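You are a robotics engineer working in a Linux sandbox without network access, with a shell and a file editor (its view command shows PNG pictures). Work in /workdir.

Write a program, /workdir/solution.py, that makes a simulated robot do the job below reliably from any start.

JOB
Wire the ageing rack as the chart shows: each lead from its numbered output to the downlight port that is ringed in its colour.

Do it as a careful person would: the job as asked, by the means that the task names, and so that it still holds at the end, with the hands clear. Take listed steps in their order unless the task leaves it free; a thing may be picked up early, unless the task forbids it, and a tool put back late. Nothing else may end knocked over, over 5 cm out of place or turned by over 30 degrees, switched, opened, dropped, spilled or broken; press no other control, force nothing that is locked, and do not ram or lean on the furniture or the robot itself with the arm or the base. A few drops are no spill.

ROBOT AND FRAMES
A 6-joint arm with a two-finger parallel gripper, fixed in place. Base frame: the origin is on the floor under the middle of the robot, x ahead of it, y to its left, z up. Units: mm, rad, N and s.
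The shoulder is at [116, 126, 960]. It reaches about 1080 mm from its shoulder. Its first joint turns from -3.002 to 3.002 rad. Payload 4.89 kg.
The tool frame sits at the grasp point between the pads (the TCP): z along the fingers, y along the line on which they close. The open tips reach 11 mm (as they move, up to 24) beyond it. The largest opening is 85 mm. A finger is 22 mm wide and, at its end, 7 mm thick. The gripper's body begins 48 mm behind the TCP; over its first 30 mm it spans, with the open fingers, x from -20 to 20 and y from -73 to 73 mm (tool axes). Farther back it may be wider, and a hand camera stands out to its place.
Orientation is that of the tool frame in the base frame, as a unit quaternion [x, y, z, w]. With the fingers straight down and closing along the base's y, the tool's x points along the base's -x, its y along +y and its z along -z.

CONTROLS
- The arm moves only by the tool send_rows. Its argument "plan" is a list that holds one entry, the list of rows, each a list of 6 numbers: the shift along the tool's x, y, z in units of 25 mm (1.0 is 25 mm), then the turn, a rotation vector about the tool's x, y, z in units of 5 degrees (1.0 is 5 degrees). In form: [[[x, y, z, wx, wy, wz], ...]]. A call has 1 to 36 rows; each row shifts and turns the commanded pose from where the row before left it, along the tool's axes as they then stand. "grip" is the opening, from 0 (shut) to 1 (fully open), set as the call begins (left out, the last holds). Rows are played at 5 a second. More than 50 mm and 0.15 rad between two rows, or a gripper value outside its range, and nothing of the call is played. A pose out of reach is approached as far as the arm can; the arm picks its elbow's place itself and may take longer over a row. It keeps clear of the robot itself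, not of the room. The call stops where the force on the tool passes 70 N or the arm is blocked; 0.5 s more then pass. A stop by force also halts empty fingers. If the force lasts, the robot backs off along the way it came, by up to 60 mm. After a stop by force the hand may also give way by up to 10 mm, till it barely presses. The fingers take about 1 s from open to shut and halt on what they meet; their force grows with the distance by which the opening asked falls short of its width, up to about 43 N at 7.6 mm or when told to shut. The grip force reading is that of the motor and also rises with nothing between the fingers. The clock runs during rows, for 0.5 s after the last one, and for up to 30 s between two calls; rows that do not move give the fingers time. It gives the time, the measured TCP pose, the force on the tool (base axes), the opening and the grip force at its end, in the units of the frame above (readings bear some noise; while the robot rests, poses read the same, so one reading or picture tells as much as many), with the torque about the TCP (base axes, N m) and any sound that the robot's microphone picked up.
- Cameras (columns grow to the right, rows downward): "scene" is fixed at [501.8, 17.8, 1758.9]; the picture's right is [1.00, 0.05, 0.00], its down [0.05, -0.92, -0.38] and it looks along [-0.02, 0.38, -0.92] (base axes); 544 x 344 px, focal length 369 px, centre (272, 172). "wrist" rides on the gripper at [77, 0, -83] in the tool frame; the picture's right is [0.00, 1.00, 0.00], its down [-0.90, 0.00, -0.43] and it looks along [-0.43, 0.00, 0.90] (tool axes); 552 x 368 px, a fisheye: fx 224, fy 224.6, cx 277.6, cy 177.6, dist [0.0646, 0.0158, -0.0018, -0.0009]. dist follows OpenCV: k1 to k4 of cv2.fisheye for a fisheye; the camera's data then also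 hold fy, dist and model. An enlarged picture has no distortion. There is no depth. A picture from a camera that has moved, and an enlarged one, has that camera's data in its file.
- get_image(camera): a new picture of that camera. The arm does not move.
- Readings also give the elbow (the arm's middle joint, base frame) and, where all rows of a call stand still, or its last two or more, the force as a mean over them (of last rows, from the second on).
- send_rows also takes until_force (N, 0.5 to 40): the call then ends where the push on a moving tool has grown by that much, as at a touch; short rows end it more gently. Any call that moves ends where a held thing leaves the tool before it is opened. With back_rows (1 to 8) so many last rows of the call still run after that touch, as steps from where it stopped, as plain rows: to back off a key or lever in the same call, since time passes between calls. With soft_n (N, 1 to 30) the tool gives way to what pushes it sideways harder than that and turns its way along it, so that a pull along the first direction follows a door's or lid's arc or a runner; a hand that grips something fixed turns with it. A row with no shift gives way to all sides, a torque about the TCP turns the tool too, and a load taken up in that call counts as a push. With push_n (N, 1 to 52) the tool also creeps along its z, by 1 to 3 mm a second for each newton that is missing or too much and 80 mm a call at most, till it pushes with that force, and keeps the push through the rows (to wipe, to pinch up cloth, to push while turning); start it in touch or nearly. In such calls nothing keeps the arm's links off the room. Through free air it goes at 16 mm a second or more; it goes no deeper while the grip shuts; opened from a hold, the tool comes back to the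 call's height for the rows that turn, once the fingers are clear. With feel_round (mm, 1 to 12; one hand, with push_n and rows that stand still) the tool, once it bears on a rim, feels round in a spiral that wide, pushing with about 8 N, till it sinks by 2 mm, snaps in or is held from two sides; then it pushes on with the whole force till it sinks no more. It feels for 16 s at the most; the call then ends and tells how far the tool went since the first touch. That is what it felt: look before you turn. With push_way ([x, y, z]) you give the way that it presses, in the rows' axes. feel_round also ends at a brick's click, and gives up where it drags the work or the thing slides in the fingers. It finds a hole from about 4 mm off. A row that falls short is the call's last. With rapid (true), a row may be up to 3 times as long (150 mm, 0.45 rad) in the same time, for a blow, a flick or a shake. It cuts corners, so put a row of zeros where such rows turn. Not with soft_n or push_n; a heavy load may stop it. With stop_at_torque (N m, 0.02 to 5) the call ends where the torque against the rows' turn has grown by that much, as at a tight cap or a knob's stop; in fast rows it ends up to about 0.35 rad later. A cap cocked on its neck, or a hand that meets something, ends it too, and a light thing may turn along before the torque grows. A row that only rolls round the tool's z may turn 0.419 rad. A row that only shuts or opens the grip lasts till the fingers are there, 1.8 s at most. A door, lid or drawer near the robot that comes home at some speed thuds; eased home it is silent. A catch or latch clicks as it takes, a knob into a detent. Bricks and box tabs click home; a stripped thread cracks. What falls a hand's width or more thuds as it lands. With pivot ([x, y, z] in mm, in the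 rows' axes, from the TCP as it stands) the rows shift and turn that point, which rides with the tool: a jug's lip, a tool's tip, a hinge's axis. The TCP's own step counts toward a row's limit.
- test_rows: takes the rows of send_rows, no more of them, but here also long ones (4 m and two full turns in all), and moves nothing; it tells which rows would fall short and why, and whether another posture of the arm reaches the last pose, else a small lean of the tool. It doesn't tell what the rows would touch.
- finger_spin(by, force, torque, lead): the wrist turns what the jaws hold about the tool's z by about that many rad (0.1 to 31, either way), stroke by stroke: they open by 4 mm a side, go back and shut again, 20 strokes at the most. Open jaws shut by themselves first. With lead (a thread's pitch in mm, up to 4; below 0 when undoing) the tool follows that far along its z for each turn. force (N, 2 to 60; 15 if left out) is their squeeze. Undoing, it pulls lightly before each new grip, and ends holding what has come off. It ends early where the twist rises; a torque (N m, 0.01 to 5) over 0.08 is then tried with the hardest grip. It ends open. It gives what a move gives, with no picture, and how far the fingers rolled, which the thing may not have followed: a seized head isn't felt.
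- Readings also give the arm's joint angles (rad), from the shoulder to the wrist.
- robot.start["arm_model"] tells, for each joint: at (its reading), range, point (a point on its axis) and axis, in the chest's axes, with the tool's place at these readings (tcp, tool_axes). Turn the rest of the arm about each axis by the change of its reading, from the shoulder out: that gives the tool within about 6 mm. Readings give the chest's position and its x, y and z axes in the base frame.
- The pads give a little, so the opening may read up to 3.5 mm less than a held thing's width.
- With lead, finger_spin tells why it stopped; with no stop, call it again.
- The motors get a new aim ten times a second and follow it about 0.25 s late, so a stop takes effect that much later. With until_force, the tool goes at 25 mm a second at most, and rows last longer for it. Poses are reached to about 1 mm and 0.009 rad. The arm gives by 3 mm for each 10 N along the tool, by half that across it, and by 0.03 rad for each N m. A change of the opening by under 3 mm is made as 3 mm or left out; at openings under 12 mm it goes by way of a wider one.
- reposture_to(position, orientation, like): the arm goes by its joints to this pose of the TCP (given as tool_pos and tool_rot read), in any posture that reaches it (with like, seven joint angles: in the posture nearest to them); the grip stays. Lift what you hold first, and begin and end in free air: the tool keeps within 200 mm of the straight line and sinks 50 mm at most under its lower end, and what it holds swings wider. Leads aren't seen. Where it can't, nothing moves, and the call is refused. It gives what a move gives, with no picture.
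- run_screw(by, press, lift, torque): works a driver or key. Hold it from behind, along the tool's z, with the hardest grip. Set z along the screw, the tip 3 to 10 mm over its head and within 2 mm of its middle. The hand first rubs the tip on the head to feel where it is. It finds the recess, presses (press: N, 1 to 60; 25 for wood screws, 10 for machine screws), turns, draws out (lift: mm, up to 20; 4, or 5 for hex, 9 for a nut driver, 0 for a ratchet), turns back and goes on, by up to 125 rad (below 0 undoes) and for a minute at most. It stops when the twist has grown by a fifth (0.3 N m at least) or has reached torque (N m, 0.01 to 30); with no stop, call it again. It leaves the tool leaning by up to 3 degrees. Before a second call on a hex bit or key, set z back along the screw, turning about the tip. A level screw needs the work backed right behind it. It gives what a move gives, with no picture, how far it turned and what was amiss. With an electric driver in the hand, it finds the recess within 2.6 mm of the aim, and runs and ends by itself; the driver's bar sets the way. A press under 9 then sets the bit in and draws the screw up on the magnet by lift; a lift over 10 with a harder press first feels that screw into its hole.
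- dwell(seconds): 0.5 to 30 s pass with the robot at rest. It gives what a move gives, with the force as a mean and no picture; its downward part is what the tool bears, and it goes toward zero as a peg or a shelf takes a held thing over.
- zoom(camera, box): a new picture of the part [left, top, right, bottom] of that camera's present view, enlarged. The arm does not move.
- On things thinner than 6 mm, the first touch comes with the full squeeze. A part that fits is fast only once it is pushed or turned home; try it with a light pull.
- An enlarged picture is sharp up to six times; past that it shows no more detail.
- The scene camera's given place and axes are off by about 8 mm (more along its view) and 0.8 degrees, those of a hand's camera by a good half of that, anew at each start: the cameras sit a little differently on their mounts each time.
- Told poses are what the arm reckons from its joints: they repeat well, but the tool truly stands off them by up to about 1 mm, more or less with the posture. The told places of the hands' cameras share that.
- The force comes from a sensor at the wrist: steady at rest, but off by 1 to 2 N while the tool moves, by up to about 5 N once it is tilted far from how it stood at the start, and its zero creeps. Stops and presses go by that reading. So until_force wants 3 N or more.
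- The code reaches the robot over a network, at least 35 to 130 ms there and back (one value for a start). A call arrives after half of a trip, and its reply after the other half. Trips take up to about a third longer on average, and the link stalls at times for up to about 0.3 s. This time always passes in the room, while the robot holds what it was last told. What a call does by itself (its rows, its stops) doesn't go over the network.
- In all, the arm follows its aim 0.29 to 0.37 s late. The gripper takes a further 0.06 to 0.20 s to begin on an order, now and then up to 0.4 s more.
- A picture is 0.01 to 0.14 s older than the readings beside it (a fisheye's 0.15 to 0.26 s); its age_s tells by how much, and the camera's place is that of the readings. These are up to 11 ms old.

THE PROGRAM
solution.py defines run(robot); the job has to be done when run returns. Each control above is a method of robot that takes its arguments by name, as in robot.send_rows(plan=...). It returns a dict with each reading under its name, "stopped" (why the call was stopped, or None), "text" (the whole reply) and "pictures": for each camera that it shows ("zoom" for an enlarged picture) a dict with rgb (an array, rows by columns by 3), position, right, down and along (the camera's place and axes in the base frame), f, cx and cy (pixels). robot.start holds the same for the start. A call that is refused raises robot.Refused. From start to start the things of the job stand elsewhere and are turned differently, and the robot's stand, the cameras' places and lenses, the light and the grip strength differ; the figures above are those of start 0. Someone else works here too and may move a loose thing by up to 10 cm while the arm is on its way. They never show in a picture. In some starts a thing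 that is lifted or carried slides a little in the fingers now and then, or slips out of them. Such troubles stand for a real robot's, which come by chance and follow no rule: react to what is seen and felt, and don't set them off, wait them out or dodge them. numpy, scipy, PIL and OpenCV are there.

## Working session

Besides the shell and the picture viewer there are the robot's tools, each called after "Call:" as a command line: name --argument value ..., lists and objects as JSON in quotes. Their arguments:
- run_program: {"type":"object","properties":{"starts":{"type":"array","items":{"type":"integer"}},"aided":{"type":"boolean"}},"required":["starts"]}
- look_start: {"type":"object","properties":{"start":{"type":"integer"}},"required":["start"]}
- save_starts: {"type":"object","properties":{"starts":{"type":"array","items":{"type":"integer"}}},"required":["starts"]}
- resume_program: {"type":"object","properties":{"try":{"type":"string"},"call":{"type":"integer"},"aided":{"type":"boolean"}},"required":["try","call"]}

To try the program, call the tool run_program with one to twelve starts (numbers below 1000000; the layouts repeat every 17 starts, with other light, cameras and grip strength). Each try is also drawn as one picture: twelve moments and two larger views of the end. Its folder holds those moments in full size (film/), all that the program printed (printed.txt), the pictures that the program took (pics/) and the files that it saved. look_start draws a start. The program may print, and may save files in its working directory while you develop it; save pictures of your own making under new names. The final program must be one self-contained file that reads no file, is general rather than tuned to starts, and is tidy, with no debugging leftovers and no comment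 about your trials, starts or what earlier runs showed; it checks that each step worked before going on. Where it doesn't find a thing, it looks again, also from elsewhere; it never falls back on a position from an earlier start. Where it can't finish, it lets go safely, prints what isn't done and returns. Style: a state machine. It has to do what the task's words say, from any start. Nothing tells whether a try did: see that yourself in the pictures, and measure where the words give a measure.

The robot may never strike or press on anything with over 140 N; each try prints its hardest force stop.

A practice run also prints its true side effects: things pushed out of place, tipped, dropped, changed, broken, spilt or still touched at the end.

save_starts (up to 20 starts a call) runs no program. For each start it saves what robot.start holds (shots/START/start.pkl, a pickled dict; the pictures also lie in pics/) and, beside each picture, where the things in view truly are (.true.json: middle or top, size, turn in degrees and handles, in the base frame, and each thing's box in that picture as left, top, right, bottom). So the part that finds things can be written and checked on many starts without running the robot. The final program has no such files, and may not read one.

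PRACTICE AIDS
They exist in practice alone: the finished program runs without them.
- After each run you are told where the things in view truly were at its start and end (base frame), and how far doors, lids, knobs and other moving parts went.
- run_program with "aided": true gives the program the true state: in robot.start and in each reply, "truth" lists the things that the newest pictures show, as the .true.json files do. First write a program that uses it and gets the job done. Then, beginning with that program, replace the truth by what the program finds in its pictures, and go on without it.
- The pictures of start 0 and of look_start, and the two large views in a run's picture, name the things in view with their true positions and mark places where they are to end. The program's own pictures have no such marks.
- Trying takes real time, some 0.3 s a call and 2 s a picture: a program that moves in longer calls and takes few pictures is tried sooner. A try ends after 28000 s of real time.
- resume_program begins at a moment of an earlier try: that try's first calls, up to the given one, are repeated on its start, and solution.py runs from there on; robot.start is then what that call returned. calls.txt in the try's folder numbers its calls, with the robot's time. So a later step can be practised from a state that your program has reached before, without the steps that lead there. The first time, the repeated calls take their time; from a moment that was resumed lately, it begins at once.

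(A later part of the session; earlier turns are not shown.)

```bash
cd /workdir && cat src/30_rack.py
```

```text
# ---------------------------------------------------------------- the rack

def rack_pose(numbers):
    return Pose(np.array(numbers[:3]), turn(numbers[3] * UP))


def rack_pattern():
    """Points on the rack's top, with 1 where it is white and -1 where it is dark."""
    white = [(x, y + 18, 55) for y in SOCKETS[1:7, 1] for x in (-12, 12, 54)]
    white += [(58 + x, y + side, 50) for y in SOCKETS[PORTS, 1] for x in (-14, 14) for side in (-14, 14)]
    dark = [(x, y + side, 35) for y in SOCKETS[PORTS, 1] for x in (-15, 0, 15) for side in (-28, 28)]
    return np.array(white + dark, float), np.r_[np.ones(len(white)), -np.ones(len(dark))]


def find_rack(view):
    """The rack's pose in the view's frame, from its coloured rings; None if it is not seen."""
    dull = view.rgb[view.rgb.min(2) > 0.6 * view.rgb.max(2)].mean(0)
    classes = hue_classes(view.rgb, dull / dull.mean())
    spots = []
    for colour in range(len(HUES)):
        for pixels in blobs(morph(ndimage.binary_fill_holes(classes == colour), cv2.MORPH_OPEN, 3), 15):
            middle, _, long, short = spread(pixels)
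            if long < 2.2 * short and len(pixels) < 1500:
                spots.append(middle)
    if len(spots) < 3:
        return None
    spots = np.array(spots)
    rays = view.rays(spots)
    slopes = [ray / -ray[2] for ray in rays if ray[2] < -0.1]
    pattern, shade = rack_pattern()
    grey = view.rgb.mean(2)
    best, found = 0.0, None
    for a, b in itertools.combinations(slopes, 2):
        for first, second in itertools.permutations(SOCKETS[PORTS], 2):
            drop = abs(first[1] - second[1]) / max(np.linalg.norm(a - b), 1e-6)
            if not 150 < drop < 1800:
                continue
            yaw = heading_of(a - b) - heading_of(first - second)
            numbers = np.r_[view.pose.p + drop * a - turn(yaw * UP) @ first, yaw]
            pose = rack_pose(numbers)
            rings = view.project(pose(SOCKETS[PORTS]))
            gaps = np.linalg.norm(rings[:, None] - spots, axis=2)
            matched = gaps.min(1) < 0.15 * np.linalg.norm(rings[2] - rings[3])
            if matched.sum() < 3:
                continue
            seen = view.shows(pose(pattern))
            if seen.mean() < 0.6:
                continue
            likeness = np.corrcoef(view.sample(grey, pose(pattern))[seen], shade[seen])[0, 1]
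            score = likeness + 0.05 * matched.sum()
            if likeness > 0.6 and score > best:
                best, found = score, (numbers, matched, spots[gaps.argmin(1)][matched])
    if found is None:
        return None
    numbers, matched, pixels = found
    fit = least_squares(lambda x: (view.project(rack_pose(x)(SOCKETS[PORTS][matched])) - pixels).ravel(),
                        numbers, x_scale=[1, 1, 1, 0.003])
    return rack_pose(fit.x)


def find_socket(view, socket, search):
    """The pixel of a socket's middle, sought within so many mm of its place; None if hidden."""
    cell = 0.25
    reach = 7 if socket in OUTPUTS else 23
    place = SOCKETS[socket] + PRINT_HEIGHT * UP
    steps = np.arange(-reach - search, reach + search + cell / 2, cell)
    if not view.shows(place + grid([-reach, reach], [-reach, reach], [0])).all():
        return None
    patch = view.warp(view.rgb.min(2).astype(np.float32), place + grid(steps, steps, [0])[:, :, 0])
    inner = steps[np.abs(steps) <= reach]
    radius = np.linalg.norm(grid(inner, inner), axis=2)
    if socket in OUTPUTS:
        shape = np.tanh((radius - HOLE_RADIUS) / 0.5)
    else:
        shape = np.tanh((1.3 - np.abs(radius - RING_RADIUS + 1.3)) / 0.5)
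    likeness = cv2.matchTemplate(patch, shape.astype(np.float32), cv2.TM_CCOEFF_NORMED)
    i, j = np.unravel_index(likeness.argmax(), likeness.shape)
    if likeness[i, j] < 0.8 or min(i, j) == 0 or max(i, j) == len(likeness) - 1:
        return None
    peak = [k + (a - c) / (2 * (a - 2 * b + c))
            for k, (a, b, c) in ((i, likeness[i - 1:i + 2, j]), (j, likeness[i, j - 1:j + 2]))]
    return view.project(place + np.r_[np.array(peak) * cell - search, 0])


def calibrate(eye, views, search):
    """Fit the rack's pose and the camera's error to the sockets in the views; gives the misfit in pixels."""
    sightings = [(view, socket, find_socket(eye.place(view), socket, search))
                 for view in views for socket in range(len(SOCKETS))]
    sightings = [s for s in sightings if s[2] is not None]
    if len(sightings) < 3 * len(views):
        raise Trouble("too few sockets were seen")

    def misfit(numbers):
        eye.error, eye.arm.frame = small_move(numbers), rack_pose(numbers[6:])
        for view in views:
            eye.place(view)
        gaps = [view.project(SOCKETS[socket] + PRINT_HEIGHT * UP) - pixel for view, socket, pixel in sightings]
        return np.r_[np.ravel(gaps), numbers[:3] / 20, numbers[3:6] / 0.03]

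    frame = eye.arm.frame
    numbers = np.r_[np.zeros(6), frame.p, heading_of(frame.R[:, 0])]
    for loss in ("soft_l1", "cauchy"):
        numbers = least_squares(misfit, numbers, loss=loss, x_scale="jac").x
    return np.percentile(np.abs(misfit(numbers)[:-6]), 80)


def ring_colours(views, white):
    """For each colour, the port that is ringed in it."""
    circle = np.array([r * level(a) for r in (8, 11, 14) for a in np.arange(0, 2 * np.pi, 0.3)])
    ports = {}
    for port in PORTS:
        shades = [np.median(view.sample(view.rgb, SOCKETS[port] + circle), 0)
                  for view in views if find_socket(view, port, 3) is not None]
        if shades:
            colour = hue_classes(np.median(shades, 0)[None, None], white, chroma=25)[0, 0]
            ports[BLACK if colour == BARE else int(colour)] = port
    if len(ports) != len(PORTS):
        raise Trouble("not every ring's colour was made out")
    return ports
```

```bash
cd /workdir && cat src/40_sight.py src/50_plan.py
```

```text
def read_chart(view, white):
    """For each colour, the output in whose row of the chart its line is drawn."""
    classes = hue_classes(view.rgb, white)
    middles = []
    for colour in range(len(HUES)):
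        lines = [line for line in map(spread, blobs(classes == colour, 300)) if line[2] > 8 * line[3]]
        if not lines:
            raise Trouble(f"the chart's {COLOURS[colour]} line was not seen")
        middle, along, length, _ = max(lines, key=lambda line: line[2])
        middles.append(middle)
    middles = np.array(middles)
    rays = view.rays(middles)
    top = middles[np.argmax(rays[:, 2] / np.linalg.norm(rays, axis=1))]
    down = np.array([-along[1], along[0]])
    down *= np.sign((middles.mean(0) - top) @ down)
    depths = (middles - top) @ down
    pitch = np.median(np.diff(np.sort(depths)))
    rows = [int(round(depth / pitch)) for depth in depths]
    step, first = np.polyfit(rows, middles, 1)
    darkest = cv2.erode(view.rgb.max(2), disc(pitch / 4))

    def brightness(row):
        pixels = first + row * step + np.linspace(-length, length, 40)[:, None] * along
        return np.percentile(ndimage.map_coordinates(darkest, pixels.T[::-1], order=0, cval=255), 80)

    rows.append(min((row for row in range(-1, 7) if row not in rows), key=brightness))
    if sorted(rows) != list(range(min(rows), min(rows) + 7)) or brightness(rows[-1]) > 0.6 * brightness(0.5):
        raise Trouble("the chart's rows were not made out")
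    return {colour: row - min(rows) for colour, row in enumerate(rows)}


# ---------------------------------------------------------------- plugs in pictures

def section(radius, height, flat=0.0):
    """Points round a circle, or round a square with corners of that radius."""
    angles = np.arange(24) * np.pi / 12 + np.pi / 24
    across = np.c_[np.cos(angles), np.sin(angles)]
    return np.c_[radius * across + flat * np.sign(across), np.full(len(angles), height)]


BODY = np.r_[section(3.5, BODY_HALF, 2.5), section(3.5, -BODY_HALF, 2.5)]
BOOT = np.r_[section(3.75, -BODY_HALF), section(2.6, -BODY_HALF - 10)]
STUB = np.r_[section(2.4, -BODY_HALF - 9), section(2.4, -BODY_HALF - 25)]


def plug_pose(centre, axis):
    """A plug's frame: z runs toward the pin, and y is level."""
    axis = unit(axis)
    side = level(heading_of(axis) + np.pi / 2)
    return Pose(np.asarray(centre, float), np.c_[np.cross(side, axis), side, axis])


def colour_labels(view):
    """The index in COLOURS of each pixel that has a lead's colour, else BARE.

    A pale highlight counts where its colour is on both sides.  Black is told from shadow by its sharp rim.
    """
    scale = np.clip(view.scale(view.on_level(np.array(view.rgb.shape[1::-1]) / 2, 0)[0]), 0.8, 6)
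    smooth = cv2.GaussianBlur(view.rgb.astype(np.float32), None, 0.7)
    labels, pale = hue_classes(smooth, view.white), hue_classes(smooth, view.white, saturation=0.22)
    for colour in range(len(HUES)):
        labels[morph(labels == colour, cv2.MORPH_CLOSE, 8 * scale) & (pale == colour)] = colour
    value = (smooth / view.white).max(2)
    dark = (labels == BARE) & (value < 0.68 * np.percentile(value, 65))
    grey, blur, shade = morph(labels == BARE, cv2.MORPH_ERODE, 3), 2.2 * scale ** 0.65, np.log(value + 10)
    dip = cv2.GaussianBlur(shade * grey, None, blur) / (cv2.GaussianBlur(1.0 * grey, None, blur) + 1e-6) - shade
    rim = dark & grey & (dip > 0.075)
    rim = ndimage.binary_propagation(rim & morph(grey, cv2.MORPH_ERODE, 2 * blur) & (dip > 0.11), mask=rim)
    labels[morph(dark & morph(rim, cv2.MORPH_CLOSE, 16 * scale), cv2.MORPH_OPEN, 3 * scale - 2)] = BLACK
    return labels


def plug_stencil():
    """Points (along, across) that a lying plug covers, and points round it that it leaves bare."""
    body = grid(np.arange(-11.5, 12, 2.3), [-4.5, -2, 2, 4.5]).reshape(-1, 2)
    boot = grid(np.arange(-15, -26, -2), [-0.7, 0.7]).reshape(-1, 2)
    sides = grid(np.arange(-11.5, 12, 2.3), [-9.5, 9.5]).reshape(-1, 2)
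    shoulders = grid([-17, -20], [-6, 6]).reshape(-1, 2)
    front = grid([17, 19], [-4, -1.5, 1.5, 4]).reshape(-1, 2)
    return np.r_[body, boot], np.r_[sides, shoulders, front]


def spot_plugs(view, colour, least=0.7):
    """What looks like a plug of this colour lying on the bench: (likeness, pose), the best first."""
    mask = view.labels == colour
    thickness = cv2.distanceTransform(mask.astype(np.uint8), cv2.DIST_L2, 5)
    ridge = np.argwhere(mask & (thickness >= ndimage.maximum_filter(thickness, 3) - 0.5))[:, ::-1]
    if not len(ridge):
        return []
    places = view.on_level(ridge, PLUG_WIDTH / 2)
    half_width = (thickness[ridge[:, 1], ridge[:, 0]] - 0.5) / view.scale(places)
    places = np.unique(np.rint(places[(half_width > 3.2) & (half_width < 10)]), axis=0)
    if not len(places):
        return []
    headings = np.arange(0, 2 * np.pi, 5 * DEG)
    covered, bare = plug_stencil()
    own = np.where(mask, 1.0, np.where((view.labels == BARE) | (view.labels == BLACK), 0.0, 0.5))
    likeness = np.empty((len(places), len(headings)))
    for k, heading in enumerate(headings):
        axes = np.array([level(heading), level(heading + np.pi / 2)])
        likeness[:, k] = (view.sample(own, places[:, None] + covered @ axes).mean(1)
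                          - view.sample(mask, places[:, None] + bare @ axes, True).mean(1))
    found = []
    while likeness.max() > least:
        best, k = np.unravel_index(likeness.argmax(), likeness.shape)
        apart = (places - places[best]) @ turn(headings[k] * UP)
        near = (np.abs(apart[:, 0]) < 22) & (np.abs(apart[:, 1]) < 9)
        turned = wrap(headings - headings[k])
        rows, columns = np.nonzero(near[:, None] & (np.abs(turned) < 0.5) & (likeness > likeness.max() - 0.04))
        found.append((likeness.max(), plug_pose(places[rows].mean(0), level(headings[k] + turned[columns].mean()))))
        likeness[near] = 0
    return found


def hull(pixels):
    """The corners of the convex hull, and the outward normal of the edge after each."""
    corners = pixels[cv2.convexHull(pixels.astype(np.float32), returnPoints=False)[:, 0]]
    edges = np.roll(corners, -1, 0) - corners
    return corners, edges[:, ::-1] * (1, -1) / np.linalg.norm(edges, axis=1, keepdims=True)


def beyond(view, points, pixels):
    """How many pixels each of the pixels lies outside the picture of a convex thing."""
    corners, normals = hull(view.project(points))
    return (pixels @ normals.T - (corners * normals).sum(1)).max(1)


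def outline(view, plug):
    """Pixels along a plug's outline, a millimetre apart, with their outward normals."""
    scale = view.scale(plug.p)
    pixels, ways = [], []
    for part, others in ((BODY, (BOOT, STUB)), (BOOT, (BODY, STUB))):
        corners, normals = hull(view.project(plug(part)))
        closed = np.r_[corners, corners[:1]]
        run = np.r_[0, np.cumsum(np.linalg.norm(np.diff(closed, axis=0), axis=1))]
        marks = np.arange(0, run[-1], scale)
        points = np.c_[np.interp(marks, run, closed[:, 0]), np.interp(marks, run, closed[:, 1])]
        free = np.all([beyond(view, plug(other), points) > 0.1 * scale for other in others], axis=0)
        pixels.append(points[free])
        ways.append(normals[np.searchsorted(run, marks, "right") - 1][free])
    return np.concatenate(pixels), np.concatenate(ways)


def tint(view, colour):
    """An image that steps down by about one from a lead of this colour to what is behind it."""
    smooth = cv2.GaussianBlur((view.rgb / view.white).astype(np.float32), None, 1.0)
    hue, share, value = np.moveaxis(cv2.cvtColor(smooth, cv2.COLOR_RGB2HSV), -1, 0)
    if colour == BLACK:
        return -np.log(value + 10)
    off = np.abs((hue - HUES[COLOURS[colour]] + 180) % 360 - 180)
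    return np.clip(1.6 * share * value / (value + 10), 0, 1) * np.clip((26 - off) / 12, 0, 1)


def find_edges(view, image, plug, search):
    """The edge pixels found within so many mm of a plug's outline, and how many were sought."""
    pixels, normals = outline(view, plug)
    reach = max(2.0, search * view.scale(plug.p))
    steps = np.arange(-reach - 2, reach + 2.1, 0.25)
    lines = pixels[:, None] + steps[:, None] * normals[:, None]
    profiles = ndimage.map_coordinates(image, [lines[..., 1], lines[..., 0]], order=1, mode="nearest")
    inner, outer = profiles[:, :-16], profiles[:, 16:]
    drops = np.where(outer < 0.3, inner - outer, 0)
    best = drops.argmax(1)
    good = (drops.max(1) > 0.2) & (best > 0) & (best < drops.shape[1] - 1)
    return (pixels + steps[best + 8, None] * normals)[good], len(pixels)


def fit_plug(views, colour, guess, freedom, searches=(3, 1.5, 1)):
    """Fit a plug's pose to its edges; also gives, for each view, the share of its outline that was found.

    The freedom tells how far the pose may be off the guess, along and about the plug's own axes.
    """
    images = [tint(view, colour) for view in views]
    freedom = np.r_[freedom, 0.1]

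    def gaps(numbers, view, pixels):
        plug = guess @ small_move(numbers)
        outside = np.minimum(beyond(view, plug(BODY), pixels), beyond(view, plug(BOOT), pixels))
        return outside / view.scale(guess.p) - numbers[6]

    def misfit(numbers, softness):
        gap = np.concatenate([gaps(numbers, view, pixels) for view, (pixels, _) in zip(views, edges)])
        return np.r_[gap / 0.6 / (1 + (gap / softness) ** 2) ** 0.4, numbers / freedom]

    numbers = np.zeros(7)
    for search in searches:
        edges = [find_edges(view, image, guess @ small_move(numbers), search) for view, image in zip(views, images)]
        numbers = least_squares(misfit, numbers, x_scale=freedom, args=(search / 3,), max_nfev=12).x
    shares = [(np.abs(gaps(numbers, view, pixels)) < 0.6).sum() / sought
              for view, (pixels, sought) in zip(views, edges)]
    return guess @ small_move(numbers), shares


def seated_height(view, colour, socket):
    """How much of a plug of this colour is seen standing in the socket, and how far proud it stands."""
    home = plug_pose(SOCKETS[socket] + BODY_HALF * UP, -UP)
    fits = [fit_plug([view], colour, home.shifted(proud * UP), (0.3, 0.3, 1.5, 0.02, 0.02, 0.4), (1.5, 1))
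            for proud in (0.3, 3, 5.5)]
    return max((share, plug.p[2] - home.p[2]) for plug, (share,) in fits)


def cross_sight(views, points):
    """The point nearest to the lines from each view's camera through its point."""
    rays = [unit(point - view.pose.p) for view, point in zip(views, points)]
    across = [np.eye(3) - np.outer(ray, ray) for ray in rays]
    return np.linalg.solve(sum(across), sum(a @ view.pose.p for a, view in zip(across, views)))


def measure_plug(views, colour, guess):
    """A lying plug's pose from the first two of the views that show it well, and those two views."""
    sightings = []
    for view in views:
        near = [plug for _, plug in spot_plugs(view, colour, 0.6) if np.linalg.norm(plug.p - guess.p) < 35]
        near.sort(key=lambda plug: np.linalg.norm(plug.p - guess.p))
        for (earlier, first), second in itertools.product(sightings, near):
            pair = [earlier, view]
            front, rear = (cross_sight(pair, [first(end * UP), second(end * UP)]) for end in (13, -13))
            if first.axis @ second.axis > 0.5 and 0 < (front + rear)[2] / 2 < 50:
                plug, shares = fit_plug(pair, colour, plug_pose((front + rear) / 2, front - rear),
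                                        (4, 4, 4, 0.3, 0.3, 0.5))
                if min(shares) > 0.45:
                    return plug.shifted(max(0, PLUG_WIDTH / 2 - 0.7 - plug.p[2]) * UP), pair
        sightings += [(view, plug) for plug in near]
    raise Trouble("the plug was not made out from near by")


def on_open_bench(view, points):
    """Whether the points lie over the bench and are not hidden by the rack."""
    points = np.atleast_2d(points)
    sights = view.pose.p - points
    free = [box_distance(points + sights * height / sights[:, 2:], RACK_BOXES) > 3 for height in (0, 25, 45)]
    return np.all(free, 0) & (points[:, :2] > BENCH[0]).all(1) & (points[:, :2] < BENCH[1]).all(1)


class Survey:
    """What lies on the bench, from a few pictures taken from above."""

    CELL = 1.5

    def __init__(self, views):
        self.views = views
        self.cells = grid(*[np.arange(low, high, self.CELL) for low, high in BENCH.T], [3])[:, :, 0]
        cells = self.cells.reshape(-1, 3)
        nearest = np.argmin([np.abs(cells[:, 1] - view.pose.p[1]) for view in views], 0)
        labels = np.full(len(cells), BARE)
        for k, view in enumerate(views):
            own = cells[nearest == k]
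            labels[nearest == k] = np.where(on_open_bench(view, own), view.sample(view.labels, own, BARE), BARE)
        self.labels = labels.reshape(self.cells.shape[:2])

    def plugs(self, colour):
        """The loose plugs of a colour, the surest first."""
        seen = []
        for view in self.views:
            for likeness, plug in spot_plugs(view, colour):
                if on_open_bench(view, plug.p)[0]:
                    share = fit_plug([view], colour, plug, (3, 3, 3, 0.2, 0.2, 0.3), (2.5, 1.5))[1][0]
                    if likeness + share > (1.5 if colour == BLACK else 1.2):
                        seen.append((likeness + share, plug))
        plugs = []
        for _, plug in sorted(seen, key=lambda item: -item[0]):
            if all(np.linalg.norm(plug.p - other.p) > 11 for other in plugs):
                plugs.append(plug)
        return plugs

    def crossings(self, colour, other):
        """How often the other lead lies across this one: it fills a gap in it."""
        if other == colour:
            return 0
        own = self.labels == colour
        bridges = morph(own, cv2.MORPH_DILATE, 13) & morph(self.labels == other, cv2.MORPH_DILATE, 5)
        pieces, joined = blobs(own, 12), ndimage.label(own | bridges, np.ones((3, 3)))[0]
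        return len(pieces) - len({joined[piece[0, 1], piece[0, 0]] for piece in pieces})

    def cords(self, colour):
        """Poses along a cord at which the open fingers have bare bench on both sides, the clearest first."""
        places = self.cells[self.labels == colour][::5]
        along, beside = np.arange(-14, 15, 2), np.arange(7, 30, 2)
        cord, room = grid(along, [-1, 1], [0]), grid(along, np.r_[-beside, beside], [0])
        found = []
        for heading in np.arange(-90, 90, 10) * DEG:
            under, round_it = (self.at(self.labels, places[:, None] + part.reshape(-1, 3) @ turn(heading * UP).T)
                               for part in (cord, room))
            clearness = (under == colour).mean(1) - 5 * (round_it != BARE).mean(1)
            found += [(c, plug_pose(p, level(heading))) for c, p in zip(clearness, places) if c > 0.6]
        return [pose for _, pose in sorted(found, key=lambda item: -item[0])]

    def at(self, image, points):
        cells = (np.asarray(points)[..., :2] - BENCH[0]) / self.CELL
        return ndimage.map_coordinates(image, np.moveaxis(cells, -1, 0), order=0)

    def room(self, colour, points):
        """How far each point is from the leads of other colours."""
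        free = np.ones(self.labels.shape, np.uint8)
        for pixels in blobs((self.labels != BARE) & (self.labels != colour), 45):
            free[pixels[:, 1], pixels[:, 0]] = 0
        return self.CELL * self.at(np.minimum(cv2.distanceTransform(free, cv2.DIST_L2, 5), 500), points)


# ---------------------------------------------------------------- room for the hand

def box_points(low, high, spacing):
    return grid(*[np.linspace(a, b, int(np.ceil((b - a) / spacing)) + 1) for a, b in zip(low, high)]).reshape(-1, 3)


FINGER_END, FINGER_HALF, FINGER_THICKNESS = 24.3, 11.0, 7.0
OPENING, EMPTY = 20.0, 1.5
FINGERS = box_points((-FINGER_HALF, -OPENING / 2 - FINGER_THICKNESS, -12),
                     (FINGER_HALF, OPENING / 2 + FINGER_THICKNESS, FINGER_END), 8)
KNUCKLES = [((-13, -half, z), (13, half, z)) for z in range(14, -70, -8)
            for half in [np.interp(z, (-64, -24, -8, 14), (66, 41, 27, 21))]]
HAND = np.concatenate([box_points(low, high, 16) for low, high in KNUCKLES + [
    ((-20, -20, -78), (20, 20, -14)), ((-38, -38, -190), (38, 38, -78)),
    ((68, -18, -116), (102, 18, -80)), ((-65, -20, -115), (-35, 20, -70))]])
WRIST_RADIUS, FOREARM_HEIGHT = 62.0, 80.0
GOOD_SLANTS = np.array([52, 55, 58, 49, 61]) * DEG


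def slant_of(held):
    """The angle between the fingers and the plug that they hold."""
    return np.arctan2(-held.axis[0], held.axis[2])


def squared_up(held):
    """A plug's pose in the hand once the shut fingers have centred it."""
    return Pose(held.p * (1, 0, 1), turn(-slant_of(held) * LEFT))


def working_hold(slant, depth=5.3, short=3.5):
    """The plug in the hand, with the fingers' ends so deep past its axis and so far short of its front face."""
    rotation = turn(-slant * LEFT)
    near, far = np.array([(FINGER_HALF, 0, FINGER_END), (-FINGER_HALF, 0, FINGER_END)]) @ rotation
    return Pose(rotation @ (near[0] - depth, 0, far[2] - BODY_HALF + short), rotation)


USUAL_HOLD, FLAT_HOLD, HIGH_HOLD = working_hold(52 * DEG), working_hold(60 * DEG), working_hold(52 * DEG, 11, 10)
SHOULDER_HOLD = Pose((1 - FINGER_HALF, 0, FINGER_END) + BODY_HALF * USUAL_HOLD.axis, USUAL_HOLD.R)


def upright(held, tip, heading, tilt=0.0):
    """The hand that stands its plug with the pin's tip at a place; it lies toward the heading.

    The plug is upright, or its cord end leans away from the heading by the tilt.
    """
    rotation = attitude(heading, tilt - slant_of(held))
    return Pose(tip - rotation @ held(TIP * UP), rotation)


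def near_senses(roll):
    """The senses in which the last joint can go to its end without winding a held cord round the hand."""
    return [sense for sense in ((1, -1) if roll > 0 else (-1, 1)) if sense * roll > -0.4]


def in_the_way(views, plug, hand):
    """How much of the room that the fingers sweep beside a plug holds a lead, in all of the views."""
    side = np.arange(8, OPENING / 2 + FINGER_THICKNESS + 1.5, 1.5)
    points = hand(grid(np.linspace(-12, 12, 13), np.r_[-side, side], FINGER_END - np.arange(0, 13, 2)).reshape(-1, 3))
    taken, seen = np.ones(len(points), bool), np.zeros(len(points), bool)
    for view in views:
        pixels, margin = view.project(points), 1.2 * view.scale(plug.p)
        shown = np.all([beyond(view, plug(part), pixels) > margin for part in (BODY, BOOT)], axis=0)
        taken &= ~shown | (view.sample(view.labels, points, BARE) != BARE)
        seen |= shown
    return int((taken & seen).sum())


class Planner:
    """Picks poses that the arm reaches without touching the bench, the rack, the chart or a seated plug."""

    def __init__(self, arm, filled, targets=()):
        self.arm, self.filled, self.targets = arm, filled, targets

    def boxes(self):
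        seated = [(SOCKETS[s] + (-7, -7, 0), SOCKETS[s] + (7, 7, 45)) for s in self.filled]
        return np.concatenate([RACK_BOXES, CHART_BOXES, np.reshape(seated, (-1, 2, 3))])

    def clearance(self, pose):
        """The least room round the hand and the wrist; the fingers alone may come near the bench."""
        boxes, hand = self.boxes(), pose(HAND)
        centre, link, side = self.arm.wrist(pose.p, pose.axis)
        joints = centre - np.array([0 * link, self.arm.link * link, self.arm.link * link + self.arm.offset * side])
        return min(box_distance(pose(FINGERS), boxes).min(), box_distance(hand, boxes).min(), hand[:, 2].min(),
                   box_distance(joints, boxes).min() - WRIST_RADIUS, joints[:, 2].min() - FOREARM_HEIGHT)

    def allows(self, pose):
        above = pose.shifted(60 * UP)
        return all(self.arm.reaches(p) and self.clearance(p) > 1.5 for p in (pose, above))

    @cached_property
    def senses(self):
        """For each slant, the senses in which the last joint may stand turned at one of the target sockets."""
        return {slant: [sense for sense, socket in itertools.product((1, -1), self.targets)
                        if self.facing(working_hold(slant + 2 * DEG), socket, sense) is not None]
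                for slant in GOOD_SLANTS}

    def working_grasp(self, plug):
        """The hand that takes a plug so that it can go into a target socket; None if there is no such hand."""
        bench = min(0, plug(BODY)[:, 2].min())
        for slant, swivel in itertools.product(GOOD_SLANTS, np.array([0, 3, -3, 6, -6]) * DEG):
            lying = plug_pose(plug.p, turn(swivel * UP) @ plug.axis)
            hands = (lying @ working_hold(slant, depth).inverse() for depth in np.arange(6.4, 3.9, -0.2))
            hand = next((hand for hand in hands if hand(FINGERS)[:, 2].min() > bench + 0.7), None)
            if hand and self.allows(hand) and hand(HAND)[:, 2].min() > 4:
                free = (1, -1) if len(self.targets) > 1 else near_senses(self.arm.roll(hand))
                if set(free) & set(self.senses[slant]):
                    return hand
        return None

    def plain_grasp(self, lying, depth):
        """The upright hand that takes a plug or cord only to move it; None if there is no room for it."""
        hands = [Pose(lying.p + (FINGER_END - depth) * UP, attitude(heading_of(lying.axis) + flip, 0))
                 for flip in (0, np.pi)]
        hand = min(hands, key=lambda hand: abs(self.arm.roll(hand)))
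        return hand if self.allows(hand) else None

    def facing(self, held, socket, *senses):
        """The most frontal heading to plug in from, with the last joint turned in the first sense that serves."""
        others = Planner(self.arm, self.filled - {socket})
        for sense, off in itertools.product(senses, sorted(np.arange(-60, 61, 3) * DEG, key=abs)):
            hand = upright(held, SOCKETS[socket] - (PIN_LENGTH - 2) * UP, np.pi + off)
            if 0 < sense * self.arm.roll(hand) < self.arm.roll_limit - 0.04 and others.allows(hand):
                return np.pi + off
        return None
```

```bash
cd /workdir && sed -n 1,290p src/60_job.py
```

```text
# ---------------------------------------------------------------- the job

TRAVEL_HEIGHT, HANGING_HEIGHT, CLEAR_HEIGHT = 230.0, 375.0, 510.0
CHORD, MOST_STRETCH = 260.0, 305.0
AIM_OFFSETS = (0, 0, 2.5, -2.5, 5, -5)
ENTRY, CORD_TILT = np.array([-28.0, 0, 22]), 40 * DEG
MOST_PROUD = 1.4
MOST_SETBACKS, MOST_EFFORTS, MOST_RESEATS = 60, 18, 5


class Job:
    """The state machine: each state is a method that returns the next state."""

    def __init__(self, robot):
        self.robot, self.arm = robot, Arm(robot)
        self.eye = Eye(robot, self.arm)
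        self.ports, self.wiring = {}, {}
        self.filled, self.unchecked, self.proud = set(), set(), {}
        self.planner = Planner(self.arm, self.filled)
        self.bench, self.close_ups = None, []
        self.colour = self.plug = self.grasp = self.held = None
        self.socket = self.heading = None
        self.tangled = self.inspected = False
        self.setbacks = self.misses = 0
        self.efforts, self.reseats, self.tried = Counter(), Counter(), defaultdict(list)

    def run(self):
        state = self.find_rack
        while state:
            try:
                state = state()
            except (Trouble, self.robot.Refused, ValueError, cv2.error) as trouble:
                print(f"{state.__name__}: {trouble}")
                state = self.after_trouble(state)
        self.report()

    def after_trouble(self, state):
        self.setbacks += 1
        self.eye.aside = 20 * level(2.4 * self.setbacks)
        if state == self.finish:
            return None
        if self.setbacks > (MOST_SETBACKS if self.wiring else 8):
            return self.finish
        return self.recover if self.wiring else self.find_rack

    def report(self):
        if not self.wiring:
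            print("Not done: the rack or its chart was not made out, so no lead is plugged in.")
        for colour, (output, port) in self.wiring.items():
            for socket, name in ((output, f"output {output + 1}"), (port, "its port")):
                if socket not in self.filled or socket in self.proud:
                    print(f"Not done: the {COLOURS[colour]} lead is not home in {name}.")

    def sockets_of(self, colour, filled):
        return [socket for socket in self.wiring[colour] if (socket in self.filled) == filled]

    def open_leads(self):
        return [colour for colour in self.wiring
                if self.sockets_of(colour, filled=False) and self.efforts[colour] < MOST_EFFORTS]

    # ------------------------------------------------------------ moves

    def go(self, *goals, **options):
        if not self.arm.move(*goals, **options):
            raise Trouble(f"a move ended early ({self.arm.reading['stopped']})")

    def rise(self, height=TRAVEL_HEIGHT, **options):
        pose = self.arm.pose
        if pose.p[2] < height - 5:
            self.go(pose.shifted((height - pose.p[2]) * UP), **options)

    def travel(self, goal, **options):
        ends = [pose.shifted(max(0, TRAVEL_HEIGHT - pose.p[2]) * UP) for pose in (self.arm.pose, goal)]
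        self.go(*ends, goal, **options)

    def standing(self, tip, tilt=0.0):
        """The hand with the plug standing at a place, turned as at the socket as far as the wrist allows."""
        hand = upright(self.held, np.asarray(tip, float), self.heading, tilt)
        sense = np.sign(self.arm.roll(upright(self.held, SOCKETS[self.socket], self.heading)))
        roll = min(sense * self.arm.roll(hand) % (2 * np.pi), self.arm.roll_limit)
        return self.arm.rolled(hand.p, hand.axis, sense * roll)

    def face_socket(self, *far_senses):
        senses = near_senses(self.arm.roll(self.arm.pose))
        self.heading = self.planner.facing(self.held, self.socket, *senses, *far_senses)
        if self.heading is None or slant_of(self.held) < 38 * DEG:
            raise Trouble("the plug sits badly in the fingers")

    def depth(self):
        """How far the held plug's pin is below the top of the socket."""
        return SOCKETS[self.socket, 2] - (self.arm.pose @ self.held)(TIP * UP)[2]

    def keep_hold(self):
        if self.arm.width < 10:
            raise Trouble("the plug has slipped from the fingers")

    def measure_hold(self):
        """See how the plug now sits in the fingers."""
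        self.keep_hold()
        view = self.eye.around(self.arm.pose(self.held.p), 28)
        rolled = Pose(R=turn(np.pi / 4 * (self.arm.width > 13) * UP))
        fits = []
        for across, tilt in itertools.product((0, 4, -4), (0, 0.2, -0.2)):
            guess = view.hand @ self.held @ small_move((across, 0, 0, 0, tilt, 0)) @ rolled
            plug, (share,) = fit_plug([view], self.colour, guess, (2, 0.5, 1, 0.01, 0.1, 0.15))
            fits.append((share + 0.15 * (not fits), plug))
            if fits[-1][0] > 0.85:
                break
        share, plug = max(fits, key=lambda fit: fit[0])
        if share > 0.48:
            self.held = squared_up(view.hand.inverse() @ plug)
        elif self.efforts[self.colour] < MOST_EFFORTS / 2:
            raise Trouble("the plug is not seen clearly in the fingers")
        self.face_socket()

    def close_on_grasp(self):
        self.go(self.grasp.shifted(14 * UP), step=12)
        if not self.arm.move(self.grasp, step=2.5, guard=6):
            self.arm.nudge(1.5 * UP)
        self.arm.grip(0)
        self.held = squared_up(self.arm.pose.inverse() @ self.plug)
        if self.arm.width < EMPTY:
            raise Trouble("the fingers shut on nothing")

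    def take_plug(self):
        """Check from just above that the plug is still there, then go down and shut the fingers on it."""
        self.travel(self.grasp.shifted(35 * UP), opening=OPENING, rest=2)
        view = self.eye.around(self.plug.p, 30)
        plug, (share,) = fit_plug([view], self.colour, self.plug, (0.3, 2, 0.3, 0.03, 0.02, 0.2))
        if share < 0.35:
            raise Trouble("the plug is not where it was")
        self.grasp, self.plug = self.grasp.shifted(plug.p - self.plug.p), plug
        self.close_on_grasp()

    def put_down(self):
        """Lay what the hand holds on the bench, at the place of the grasp, and open the fingers."""
        if self.held and self.grasp and self.arm.width > EMPTY:
            if np.linalg.norm((self.arm.pose.p - self.grasp.p)[:2]) > 10:
                self.rise(140, step=15)
                self.go(self.grasp.shifted(110 * UP), step=20)
            if self.arm.pose.p[2] > self.grasp.p[2] + 25:
                self.go(self.grasp.shifted(20 * UP), step=15)
            self.arm.move(self.grasp.shifted(UP), step=3, guard=5)
        self.arm.grip(OPENING + 4)
        self.held = None

    def feel_top(self, points):
        """Touch the rack with the pin to learn how far it sticks out; an early touch may be on a cord."""
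        depths = []
        for point in points:
            self.go(self.standing(point + 7 * UP), step=12, rest=2)
            if self.arm.nudge(-19 * UP, step=1.2, until_force=3):
                raise Trouble("the pin did not meet the rack")
            depths.append(self.depth())
            self.arm.nudge(3 * UP)
            if depths[-1] > -1:
                break
        sight = (self.held(TIP * UP) - (self.eye.mount @ self.eye.error).p) * (1, 0, 1)
        self.held = self.held.shifted(-sight * (max(depths) - 0.4) / (sight @ self.held.axis))

    def press(self, most, wiggle=0.0):
        """Push straight down until the plug has snapped in or bears that load; tells whether it gave way instead."""
        zero, stroke, load, snapped = self.arm.force, 7.0, 0.0, False
        for _ in range(12):
            style = {"step": 0.6, "wiggle": wiggle} if wiggle and load > 8 and not snapped else {"step": 1.8}
            moved = self.arm.nudge(-stroke * UP, **style)
            depth, load = self.depth(), (self.arm.force - zero)[2]
            entered = depth > 1.5
            if snapped and depth > 7.5:
                break
            snapped |= "snap" in self.arm.reading["text"]
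            if not moved or load > (most if entered else 11) or (depth > 11 and not snapped):
                break
            stroke = 4.5 if entered else 2.0
        gave_way = not snapped and depth > 11 and load < most
        for _ in range(4):
            load = (self.arm.force - zero)[2]
            if load > 4:
                self.arm.nudge(load / 2.2 * UP, step=5)
        return gave_way

    def draw_out(self):
        zero = self.arm.force
        for _ in range(12):
            if self.depth() < -4:
                return
            if (self.arm.force - zero)[2] < -50:
                break
            self.arm.nudge(5 * UP, step=2)
        self.unchecked.add(self.socket)
        self.release()
        raise Trouble("the plug does not come out of its socket")

    def reach_for_socket(self, hold, depth, opening=0):
        """Close the fingers where they would have this hold on a plug so deep in the socket."""
        self.unchecked.add(self.socket)
        self.arm.grip(OPENING)
        self.held, self.grasp = hold, None
        self.face_socket(1, -1)
        hand = self.standing(SOCKETS[self.socket] - depth * UP)
        if (np.linalg.norm(hand.p - self.arm.pose.p) > 50
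                or abs(self.arm.roll(hand) - self.arm.roll(self.arm.pose)) > 1):
            self.travel(hand.shifted(-110 * hand.axis))
            self.go(hand.shifted(-30 * hand.axis), step=14)
        if not self.arm.move(hand, step=4, guard=12, rest=2):
            if np.linalg.norm(hand.p - self.arm.pose.p) > 8:
                raise Trouble("something keeps the fingers from the socket")
            self.held = squared_up(self.arm.pose.inverse() @ hand @ hold)
        self.arm.grip(opening)

    def take_out(self):
        """Pull the plug from the socket; tells whether there was one."""
        self.reach_for_socket(HIGH_HOLD, PIN_LENGTH - self.proud.get(self.socket, 0))
        self.note(self.socket, None)
        if self.arm.width < 10:
            return False
        self.unchecked.add(self.socket)
        self.draw_out()
        self.keep_hold()
        spare = SOCKETS[list(self.wiring[self.colour])].mean(0) * LEFT + (-160, 0, PLUG_WIDTH / 2)
        self.grasp, self.misses = plug_pose(spare, BACK) @ USUAL_HOLD.inverse(), 0
        return True

    def note(self, socket, proud):
        """Keep in mind how far the socket's plug stands proud, or with None that the socket is empty."""
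        self.unchecked.discard(socket)
        self.filled.discard(socket)
        self.proud.pop(socket, None)
        if proud is not None:
            self.filled.add(socket)
            if proud >= MOST_PROUD:
                self.proud[socket] = proud

    # ------------------------------------------------------------ states: getting to know the rack

    def find_rack(self):
        """Find the rack with either camera, moving the arm out of the way if need be."""
        self.arm.frame = Pose()
        found = None
        for swing in (None, 0.0, 0.8, -0.8):
            if swing is not None:
                self.rise(self.arm.root[2] + 250)
                self.go(Pose(self.arm.root + 480 * level(swing) + 250 * UP, attitude(swing, 0)), rest=2)
            for camera in ("scene", "wrist"):
                found = found or find_rack(View(self.robot.get_image(camera=camera)["pictures"][camera]))
            if found:
                self.arm.frame = found
                self.eye.go((-70, 0, 400), opening=85)
                closer = find_rack(self.eye.whole())
                self.arm.frame = found @ closer if closer else found
                return self.calibrate
        raise Trouble("the rack was not seen")

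    def calibrate(self):
        """Measure the rack's place and the hand camera's, and read the colours of the rings."""
        views = []
        for camera, heading, lean, along, radius in (
                ((-70, 250, 290), 10, 0, 280, 135), ((-30, 70, 220), -70, 0, 0, 125), ((-110, 0, 200), 0, 25, 0, 125),
                ((-30, -70, 220), 70, 0, 0, 125), ((-70, -230, 270), -10, 0, -245, 110)):
            self.eye.go(camera, heading * DEG, lean * DEG)
            views.append(self.eye.around(np.array([-20, along, 45]), radius))
        calibrate(self.eye, views, 16)
        if calibrate(self.eye, views, 3) > 1.0:
            raise Trouble("the sockets do not fit the rack")
        top = grid([-14, 12], range(-120, 121, 4), [SOCKETS[0, 2]]).reshape(-1, 3)
        white = np.median(views[2].sample(views[2].rgb, top), 0)
        self.eye.white = white / white.mean()
        self.ports = ring_colours(views, self.eye.white)
        return self.read_chart

    def read_chart(self):
        self.eye.go((-60, 0, 340), 0, 38 * DEG)
        outputs = read_chart(self.eye.around(np.array([230, 0, 110]), 220), self.eye.white)
        self.wiring = {colour: (output, self.ports[colour]) for colour, output in outputs.items()}
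        return self.survey

    # ------------------------------------------------------------ states: finding and taking a plug

    def survey(self):
        self.colour = self.plug = None
        self.rise()
        views = []
        for y in np.array([300, 0, -300]) * (1 if self.arm.pose.p[1] > 0 else -1):
            self.eye.go((-210, y, 400), opening=85)
            views.append(self.eye.part([150, 20, 405, 220]))
        self.bench = Survey(views)
        return self.choose

    def choose(self):
        """Finish a begun lead once no loose one lies across it; else take a short one from the top."""
```

```bash
cd /workdir && sed -n 291,570p src/60_job.py
```

```text
        leads = self.open_leads()
        loose = [colour for colour in leads if not self.sockets_of(colour, filled=True)]
        crossings = {pair: self.bench.crossings(*pair) for pair in itertools.product(leads, leads)}
        for colour, other in itertools.product(set(leads) - set(loose), loose):
            # A begun lead was laid on top, and a colour under a black cord shows through in the picture.
            crossings[colour, other] -= crossings[colour, other] if colour == BLACK else crossings[other, colour]
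        covers = {colour: {other for other in loose if crossings[colour, other] > 0} for colour in leads}
        planners = {colour: Planner(self.arm, self.filled, self.sockets_of(colour, filled=False)) for colour in leads}
        plugs = {colour: self.bench.plugs(colour)[:1 + (colour in loose)] for colour in leads}
        urgent = set().union(*[covers[colour] or {colour} for colour in leads if colour not in loose])

        def cost(option):
            colour, plug = option
            span = np.ptp(SOCKETS[list(self.wiring[colour]), 1])
            return (span / 100 + 2.5 * bool(covers[colour]) - 20 * (colour in urgent) + self.efforts[colour]
                    + (self.awkwardness(colour, plug) + 2 * (not planners[colour].working_grasp(plug)) if plug else 6))

        self.colour, self.plug = min([(colour, plug) for colour in leads for plug in plugs[colour] or [None]], key=cost)
        self.planner = planners[self.colour]
        self.tangled = bool(covers[self.colour]) or len(plugs[self.colour]) < 2
        self.efforts[self.colour] += 1
        tried = self.tried[self.colour]
        tried.append(self.plug)
        if len(tried) > (3 if self.colour in loose else 5) or sum(plug is None for plug in tried) > 1:
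            tried.clear()
            return self.lay_out if self.colour in loose else self.unplug
        if not self.plug:
            raise Trouble(f"no loose {COLOURS[self.colour]} plug was seen")
        return self.locate

    def awkwardness(self, colour, plug):
        room = self.bench.room(colour, plug(np.outer((-12, -4, 4), UP))).min()
        failures = sum(np.linalg.norm(old.p - plug.p) < 15 for old in self.tried[colour] if old)
        return 2 * (room < 20) - min(room, 40) / 100 + 1.5 * failures

    def locate(self):
        """Measure the plug from two sides, and see whether there is room for the hand."""
        self.plug, self.close_ups = measure_plug(self.eye.views_of(self.plug), self.colour, self.plug)
        self.grasp = self.planner.working_grasp(self.plug)
        if not self.grasp or (len(self.tried[self.colour]) < 3 and self.hindrance(self.grasp)):
            return self.shift
        return self.pick

    def hindrance(self, hand):
        return max(0, in_the_way(self.close_ups, self.plug, hand) - 6)

    def pick(self):
        self.take_plug()
        if not 10.5 < self.arm.width < 14.5:
            raise Trouble("the fingers did not shut on the plug's body alone")
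        self.go(self.arm.pose.shifted(90 * UP), step=15)
        self.tried[self.colour].clear()
        self.misses = 0
        if self.sockets_of(self.colour, filled=True):
            return self.carry_second
        return self.pull_clear if self.tangled else self.carry_first

    # ------------------------------------------------------------ states: leads that lie awkwardly

    def shift(self):
        """Move a plug that cannot be taken for plugging in to a better place."""
        hands = [self.planner.plain_grasp(self.plug.shifted(along * self.plug.axis), depth)
                 for depth, alongs in ((4.5, (0, -8, 8)), (1.0, (0, -8, 8)), (4.5, (-16, -32))) for along in alongs]
        self.grasp = min(filter(None, hands), key=self.hindrance, default=None)
        if not self.grasp:
            raise Trouble("there is no room to take the plug")
        goal = self.better_place()
        self.take_plug()
        self.go(self.grasp.shifted(70 * UP), goal.shifted(70 * UP), step=15)
        self.grasp = goal
        self.put_down()
        return self.survey

    def better_place(self):
        """The hand that lays the plug on a free place where it can be taken, even if its cord springs back."""
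        seated = SOCKETS[self.sockets_of(self.colour, filled=True)]
        anchor = seated[0] if len(seated) else self.plug(-150 * UP)
        bend = np.clip(wrap(heading_of(self.plug.axis) - heading_of(self.plug.p - anchor)), -0.45, 0.45)
        places = grid(np.arange(-250, -79, 10), np.arange(-500, 501, 10), [PLUG_WIDTH / 2]).reshape(-1, 3)
        if len(seated):
            places = places[np.abs(np.linalg.norm(places - anchor, axis=1) - CHORD) < 20]
        cost = (np.abs(np.linalg.norm(places - self.plug.p, axis=1) - 55)
                - 8 * np.minimum(self.bench.room(self.colour if len(seated) else None, places), 45))
        for place in places[np.argsort(cost)[:300]]:
            heading = heading_of(place - anchor)
            swivel = turn((heading - heading_of(self.plug.axis)) * UP)
            goal = Pose(place + swivel @ (self.grasp.p - self.plug.p), swivel @ self.grasp.R)
            if (abs(self.arm.roll(goal) - self.arm.roll(self.grasp)) < np.pi and self.planner.allows(goal)
                    and all(self.planner.working_grasp(plug_pose(place - slack * level(heading), level(heading + off)))
                            for slack, off in ((30, bend), (30, 0), (0, 0)))):
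                return goal
        raise Trouble("there is no better place for the plug")

    def lay_out(self):
        """Neither plug of a loose lead can be had: lift it by its cord and lay it along a free stretch."""
        grasps = ((cord, self.planner.plain_grasp(cord, 2.0)) for cord in self.bench.cords(self.colour))
        self.plug, self.grasp = next(((cord, hand) for cord, hand in grasps if hand), (None, None))
        if not self.grasp:
            raise Trouble(f"no free piece of the {COLOURS[self.colour]} cord was seen")
        stretches = [np.linspace((-190, y + 120 * way, 0), (-190, y - 120 * way, 0), 9)
                     for y in range(-320, 321, 40) for way in [1 if self.plug.p[1] > y else -1]]
        stretch = max(stretches, key=lambda points: np.minimum(self.bench.room(self.colour, points), 70).mean()
                      - 0.01 * abs(points[0, 1] - self.plug.p[1]))
        self.travel(self.grasp.shifted(35 * UP), opening=36)
        self.close_on_grasp()
        self.go(self.arm.within_reach(self.grasp.shifted(270 * UP)), step=15, guard=15)
        self.grasp = Pose(stretch[-1] + (FINGER_END + 4) * UP, attitude(0, 0))
        self.go(Pose(stretch[0] + 290 * UP, self.grasp.R), self.grasp.shifted(20 * UP), step=15)
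        self.put_down()
        return self.survey

    def unplug(self):
        """A begun lead's loose end cannot be had: pull out its seated end, to begin the lead anew."""
        (self.socket,) = self.sockets_of(self.colour, filled=True)
        if not self.take_out():
            return self.release
        self.rise(200, step=5, guard=15)
        return self.pull_clear

    def pull_clear(self):
        """Draw the lead gently up and away until it hangs clear of all others."""
        pose = self.arm.pose
        high = Pose(np.array([-190, np.clip(pose.p[1], -300, 300), CLEAR_HEIGHT]), pose.R)
        self.go(self.arm.within_reach(self.arm.rolled(high.p, high.axis, np.clip(self.arm.roll(pose), -2.7, 2.7))),
                step=10, guard=12)
        return self.carry_first

    # ------------------------------------------------------------ states: carrying and plugging in

    def carry_first(self):
        """Lift the whole lead, and lay its other plug on a free place on the way to the socket."""
        options = []
        angles, lengths = grid(np.arange(120, 171, 2.5), CHORD + np.array([-25, 0, 20])).reshape(-1, 2).T
        for (socket, other), sense, side in itertools.product(itertools.permutations(self.wiring[self.colour]),
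                                                              (1, -1), (1, -1)):
            heading = self.planner.facing(self.held, socket, sense)
            if heading is None:
                continue
            places = SOCKETS[socket] * (1, 1, 0) + lengths[:, None] * [level(side * a * DEG) for a in angles]
            room = np.minimum(*[self.bench.room(self.colour, places + back * BACK) for back in (0, 40)])
            beside_hand = np.abs(wrap(heading - side * angles * DEG)) / DEG
            worth = (np.minimum(room, 60) - 0.5 * np.abs(angles - 131) - 0.5 * np.maximum(0, 45 - beside_hand)
                     - 0.1 * np.abs(lengths - CHORD) - np.maximum(0, np.abs(places[:, 0] + 190) - 35)
                     + 17 * side * np.sign(SOCKETS[other, 1] - SOCKETS[socket, 1]) + 5 * side * sense
                     - 200 * (self.planner.facing(FLAT_HOLD, other, -side) is None))
            options.append((worth.max(), socket, side, heading, places[worth.argmax()]))
        if not options:
            raise Trouble("the plug sits badly in the fingers")
        _, self.socket, side, self.heading, place = max(options, key=lambda option: option[0])
        self.rise(220, step=20)
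        x, y, z = self.arm.pose.p
        over = place - 25 * side * LEFT + HANGING_HEIGHT * UP
        self.go(self.standing((min(x, -90), y, max(z, HANGING_HEIGHT))), self.standing(over), step=20, rest=4)
        self.go(self.standing(over - 70 * UP), step=15)
        return self.approach

    def approach(self):
        """Come to the socket from the front, after a look at the plug."""
        self.go(self.standing(SOCKETS[self.socket] + (-95, 0, 60)), step=15, rest=2)
        self.measure_hold()
        return self.aim

    def carry_second(self):
        """Lift the rest of the lead.  Come down in front of the other cords, tilted so that the slack falls behind."""
        (self.socket,) = self.sockets_of(self.colour, filled=False)
        (anchor,) = SOCKETS[self.sockets_of(self.colour, filled=True)]
        place = SOCKETS[self.socket]

        def aloft(x):
            spare = MOST_STRETCH ** 2 - x ** 2 - (place[1] - anchor[1]) ** 2
            return x, place[1], anchor[2] + np.sqrt(np.clip(spare, 80 ** 2, 220 ** 2))

        self.face_socket()
        self.go(self.standing(aloft(-130)), step=20, rest=2, guard=15)
        self.measure_hold()
        way = aloft(40), place + (20, 0, 100), place + ENTRY + 65 * UP, place + ENTRY
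        self.go(*[self.arm.within_reach(self.standing(tip, CORD_TILT)) for tip in way], step=15, guard=15)
        return self.aim

    def aim(self):
        """Feel for the rack's top.  Then sweep the cords from round the socket with the pin, and stop over it."""
        self.keep_hold()
        place = SOCKETS[self.socket]
        ring = [place + level(np.pi + angle) * (17, 11, 0) for angle in np.linspace(0, 2 * np.pi, 9)]
        self.go(self.standing(place + ENTRY), step=12)
        self.feel_top(np.roll([ring[0], ring[1], ring[-2]], self.misses + self.reseats[self.socket], axis=0))
        sweep = [self.standing(tip + 1.2 * UP) for tip in ring]
        self.arm.move(*[hand for hand in sweep if self.planner.clearance(hand) > 1.5], step=5, rest=1, guard=8)
        offset = AIM_OFFSETS[self.misses] * level(self.heading)
        self.go(self.standing(place + offset + 1.5 * UP), step=4, rest=3)
        return self.push

    def push(self):
        self.inspected = False
        gave_way = self.press(33 + 4 * self.reseats[self.socket])
        if self.depth() < 3.5:
            return self.back_off
        self.unchecked.add(self.socket)
        return self.press_home if gave_way else self.release

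    def press_home(self):
        """Press on the shoulders of a plug that stands in its socket; so it cannot slide in the fingers."""
        opening, wiggle = ((6, 0.0), (0, 1.2))[self.reseats[self.socket] % 2]
        self.reach_for_socket(SHOULDER_HOLD, 3, opening)
        self.press(38 + 3 * self.reseats[self.socket], wiggle)
        return self.release

    def back_off(self):
        """After a miss, draw the plug clear; the first time, look at it again."""
        self.draw_out()
        self.misses += 1
        if self.misses == len(AIM_OFFSETS):
            raise Trouble("the plug did not go home")
        if self.misses > 1:
            return self.aim
        self.go(self.standing(SOCKETS[self.socket] + ENTRY), step=12)
        return self.approach

    def release(self):
        self.arm.grip(OPENING)
        self.held = None
        pose = self.arm.pose
        self.go(pose.shifted(-25 * pose.axis), pose.shifted(-110 * pose.axis), step=14)
        return self.review

    # ------------------------------------------------------------ states: checking and ending

    def review(self):
        """Check what was just done before going on; when no lead is left, check every socket once more."""
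        if not (self.unchecked or self.open_leads() or self.inspected):
            self.unchecked, self.inspected = set(self.filled), True
        if self.unchecked:
            return self.check
        return self.survey if self.open_leads() else self.finish

    def check(self):
        """Look at a socket from the side: its plug has to stand in it, right down.  What is not seen so is felt."""
        self.socket = max(self.unchecked, key=lambda socket: SOCKETS[socket, 1])
        self.colour = next(colour for colour, ends in self.wiring.items() if self.socket in ends)
        place, (share, proud) = SOCKETS[self.socket], (0.3, MOST_PROUD)
        for heading in np.array([20, -20, 0, 35, -35]) * DEG:
            hand = self.eye.hand_for(place - 200 * level(heading) + 70 * UP, heading, 55 * DEG)
            if share < (0.55 if proud < MOST_PROUD else 0.8) and self.planner.allows(hand):
                (self.go if np.linalg.norm(turn_between(hand.R, self.arm.pose.R)) < 1.3 else self.travel)(hand, rest=2)
                view = self.eye.around(place + 15 * UP, 30)
                share, proud = max((share, proud), seated_height(view, self.colour, self.socket))
        self.note(self.socket, proud)
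        return self.reseat if self.socket in self.proud and self.reseats[self.socket] < MOST_RESEATS else self.review

    def reseat(self):
        """A plug stands proud: take it out, draw any cord under it off the rack with the pin, and plug it in anew."""
        self.reseats[self.socket] += 1
        if not self.take_out():
            return self.release
        place = SOCKETS[self.socket]
        if self.reseats[self.socket] % 2:
            self.go(*[self.standing(place + at) for at in ((0, 0, 3), (-55, 0, 3), (-55, 0, 100))], step=5, guard=15)
            return self.approach
        self.go(self.standing(place + 100 * UP), step=5, guard=15)
        return self.carry_second if self.sockets_of(self.colour, filled=True) else self.approach

    def recover(self):
        self.put_down()
        return self.review

    def finish(self):
        if self.wiring:
            self.put_down()
            self.rise()
            self.eye.go((-260, 0, 400))
        return None


def run(robot):
    Job(robot).run()
```

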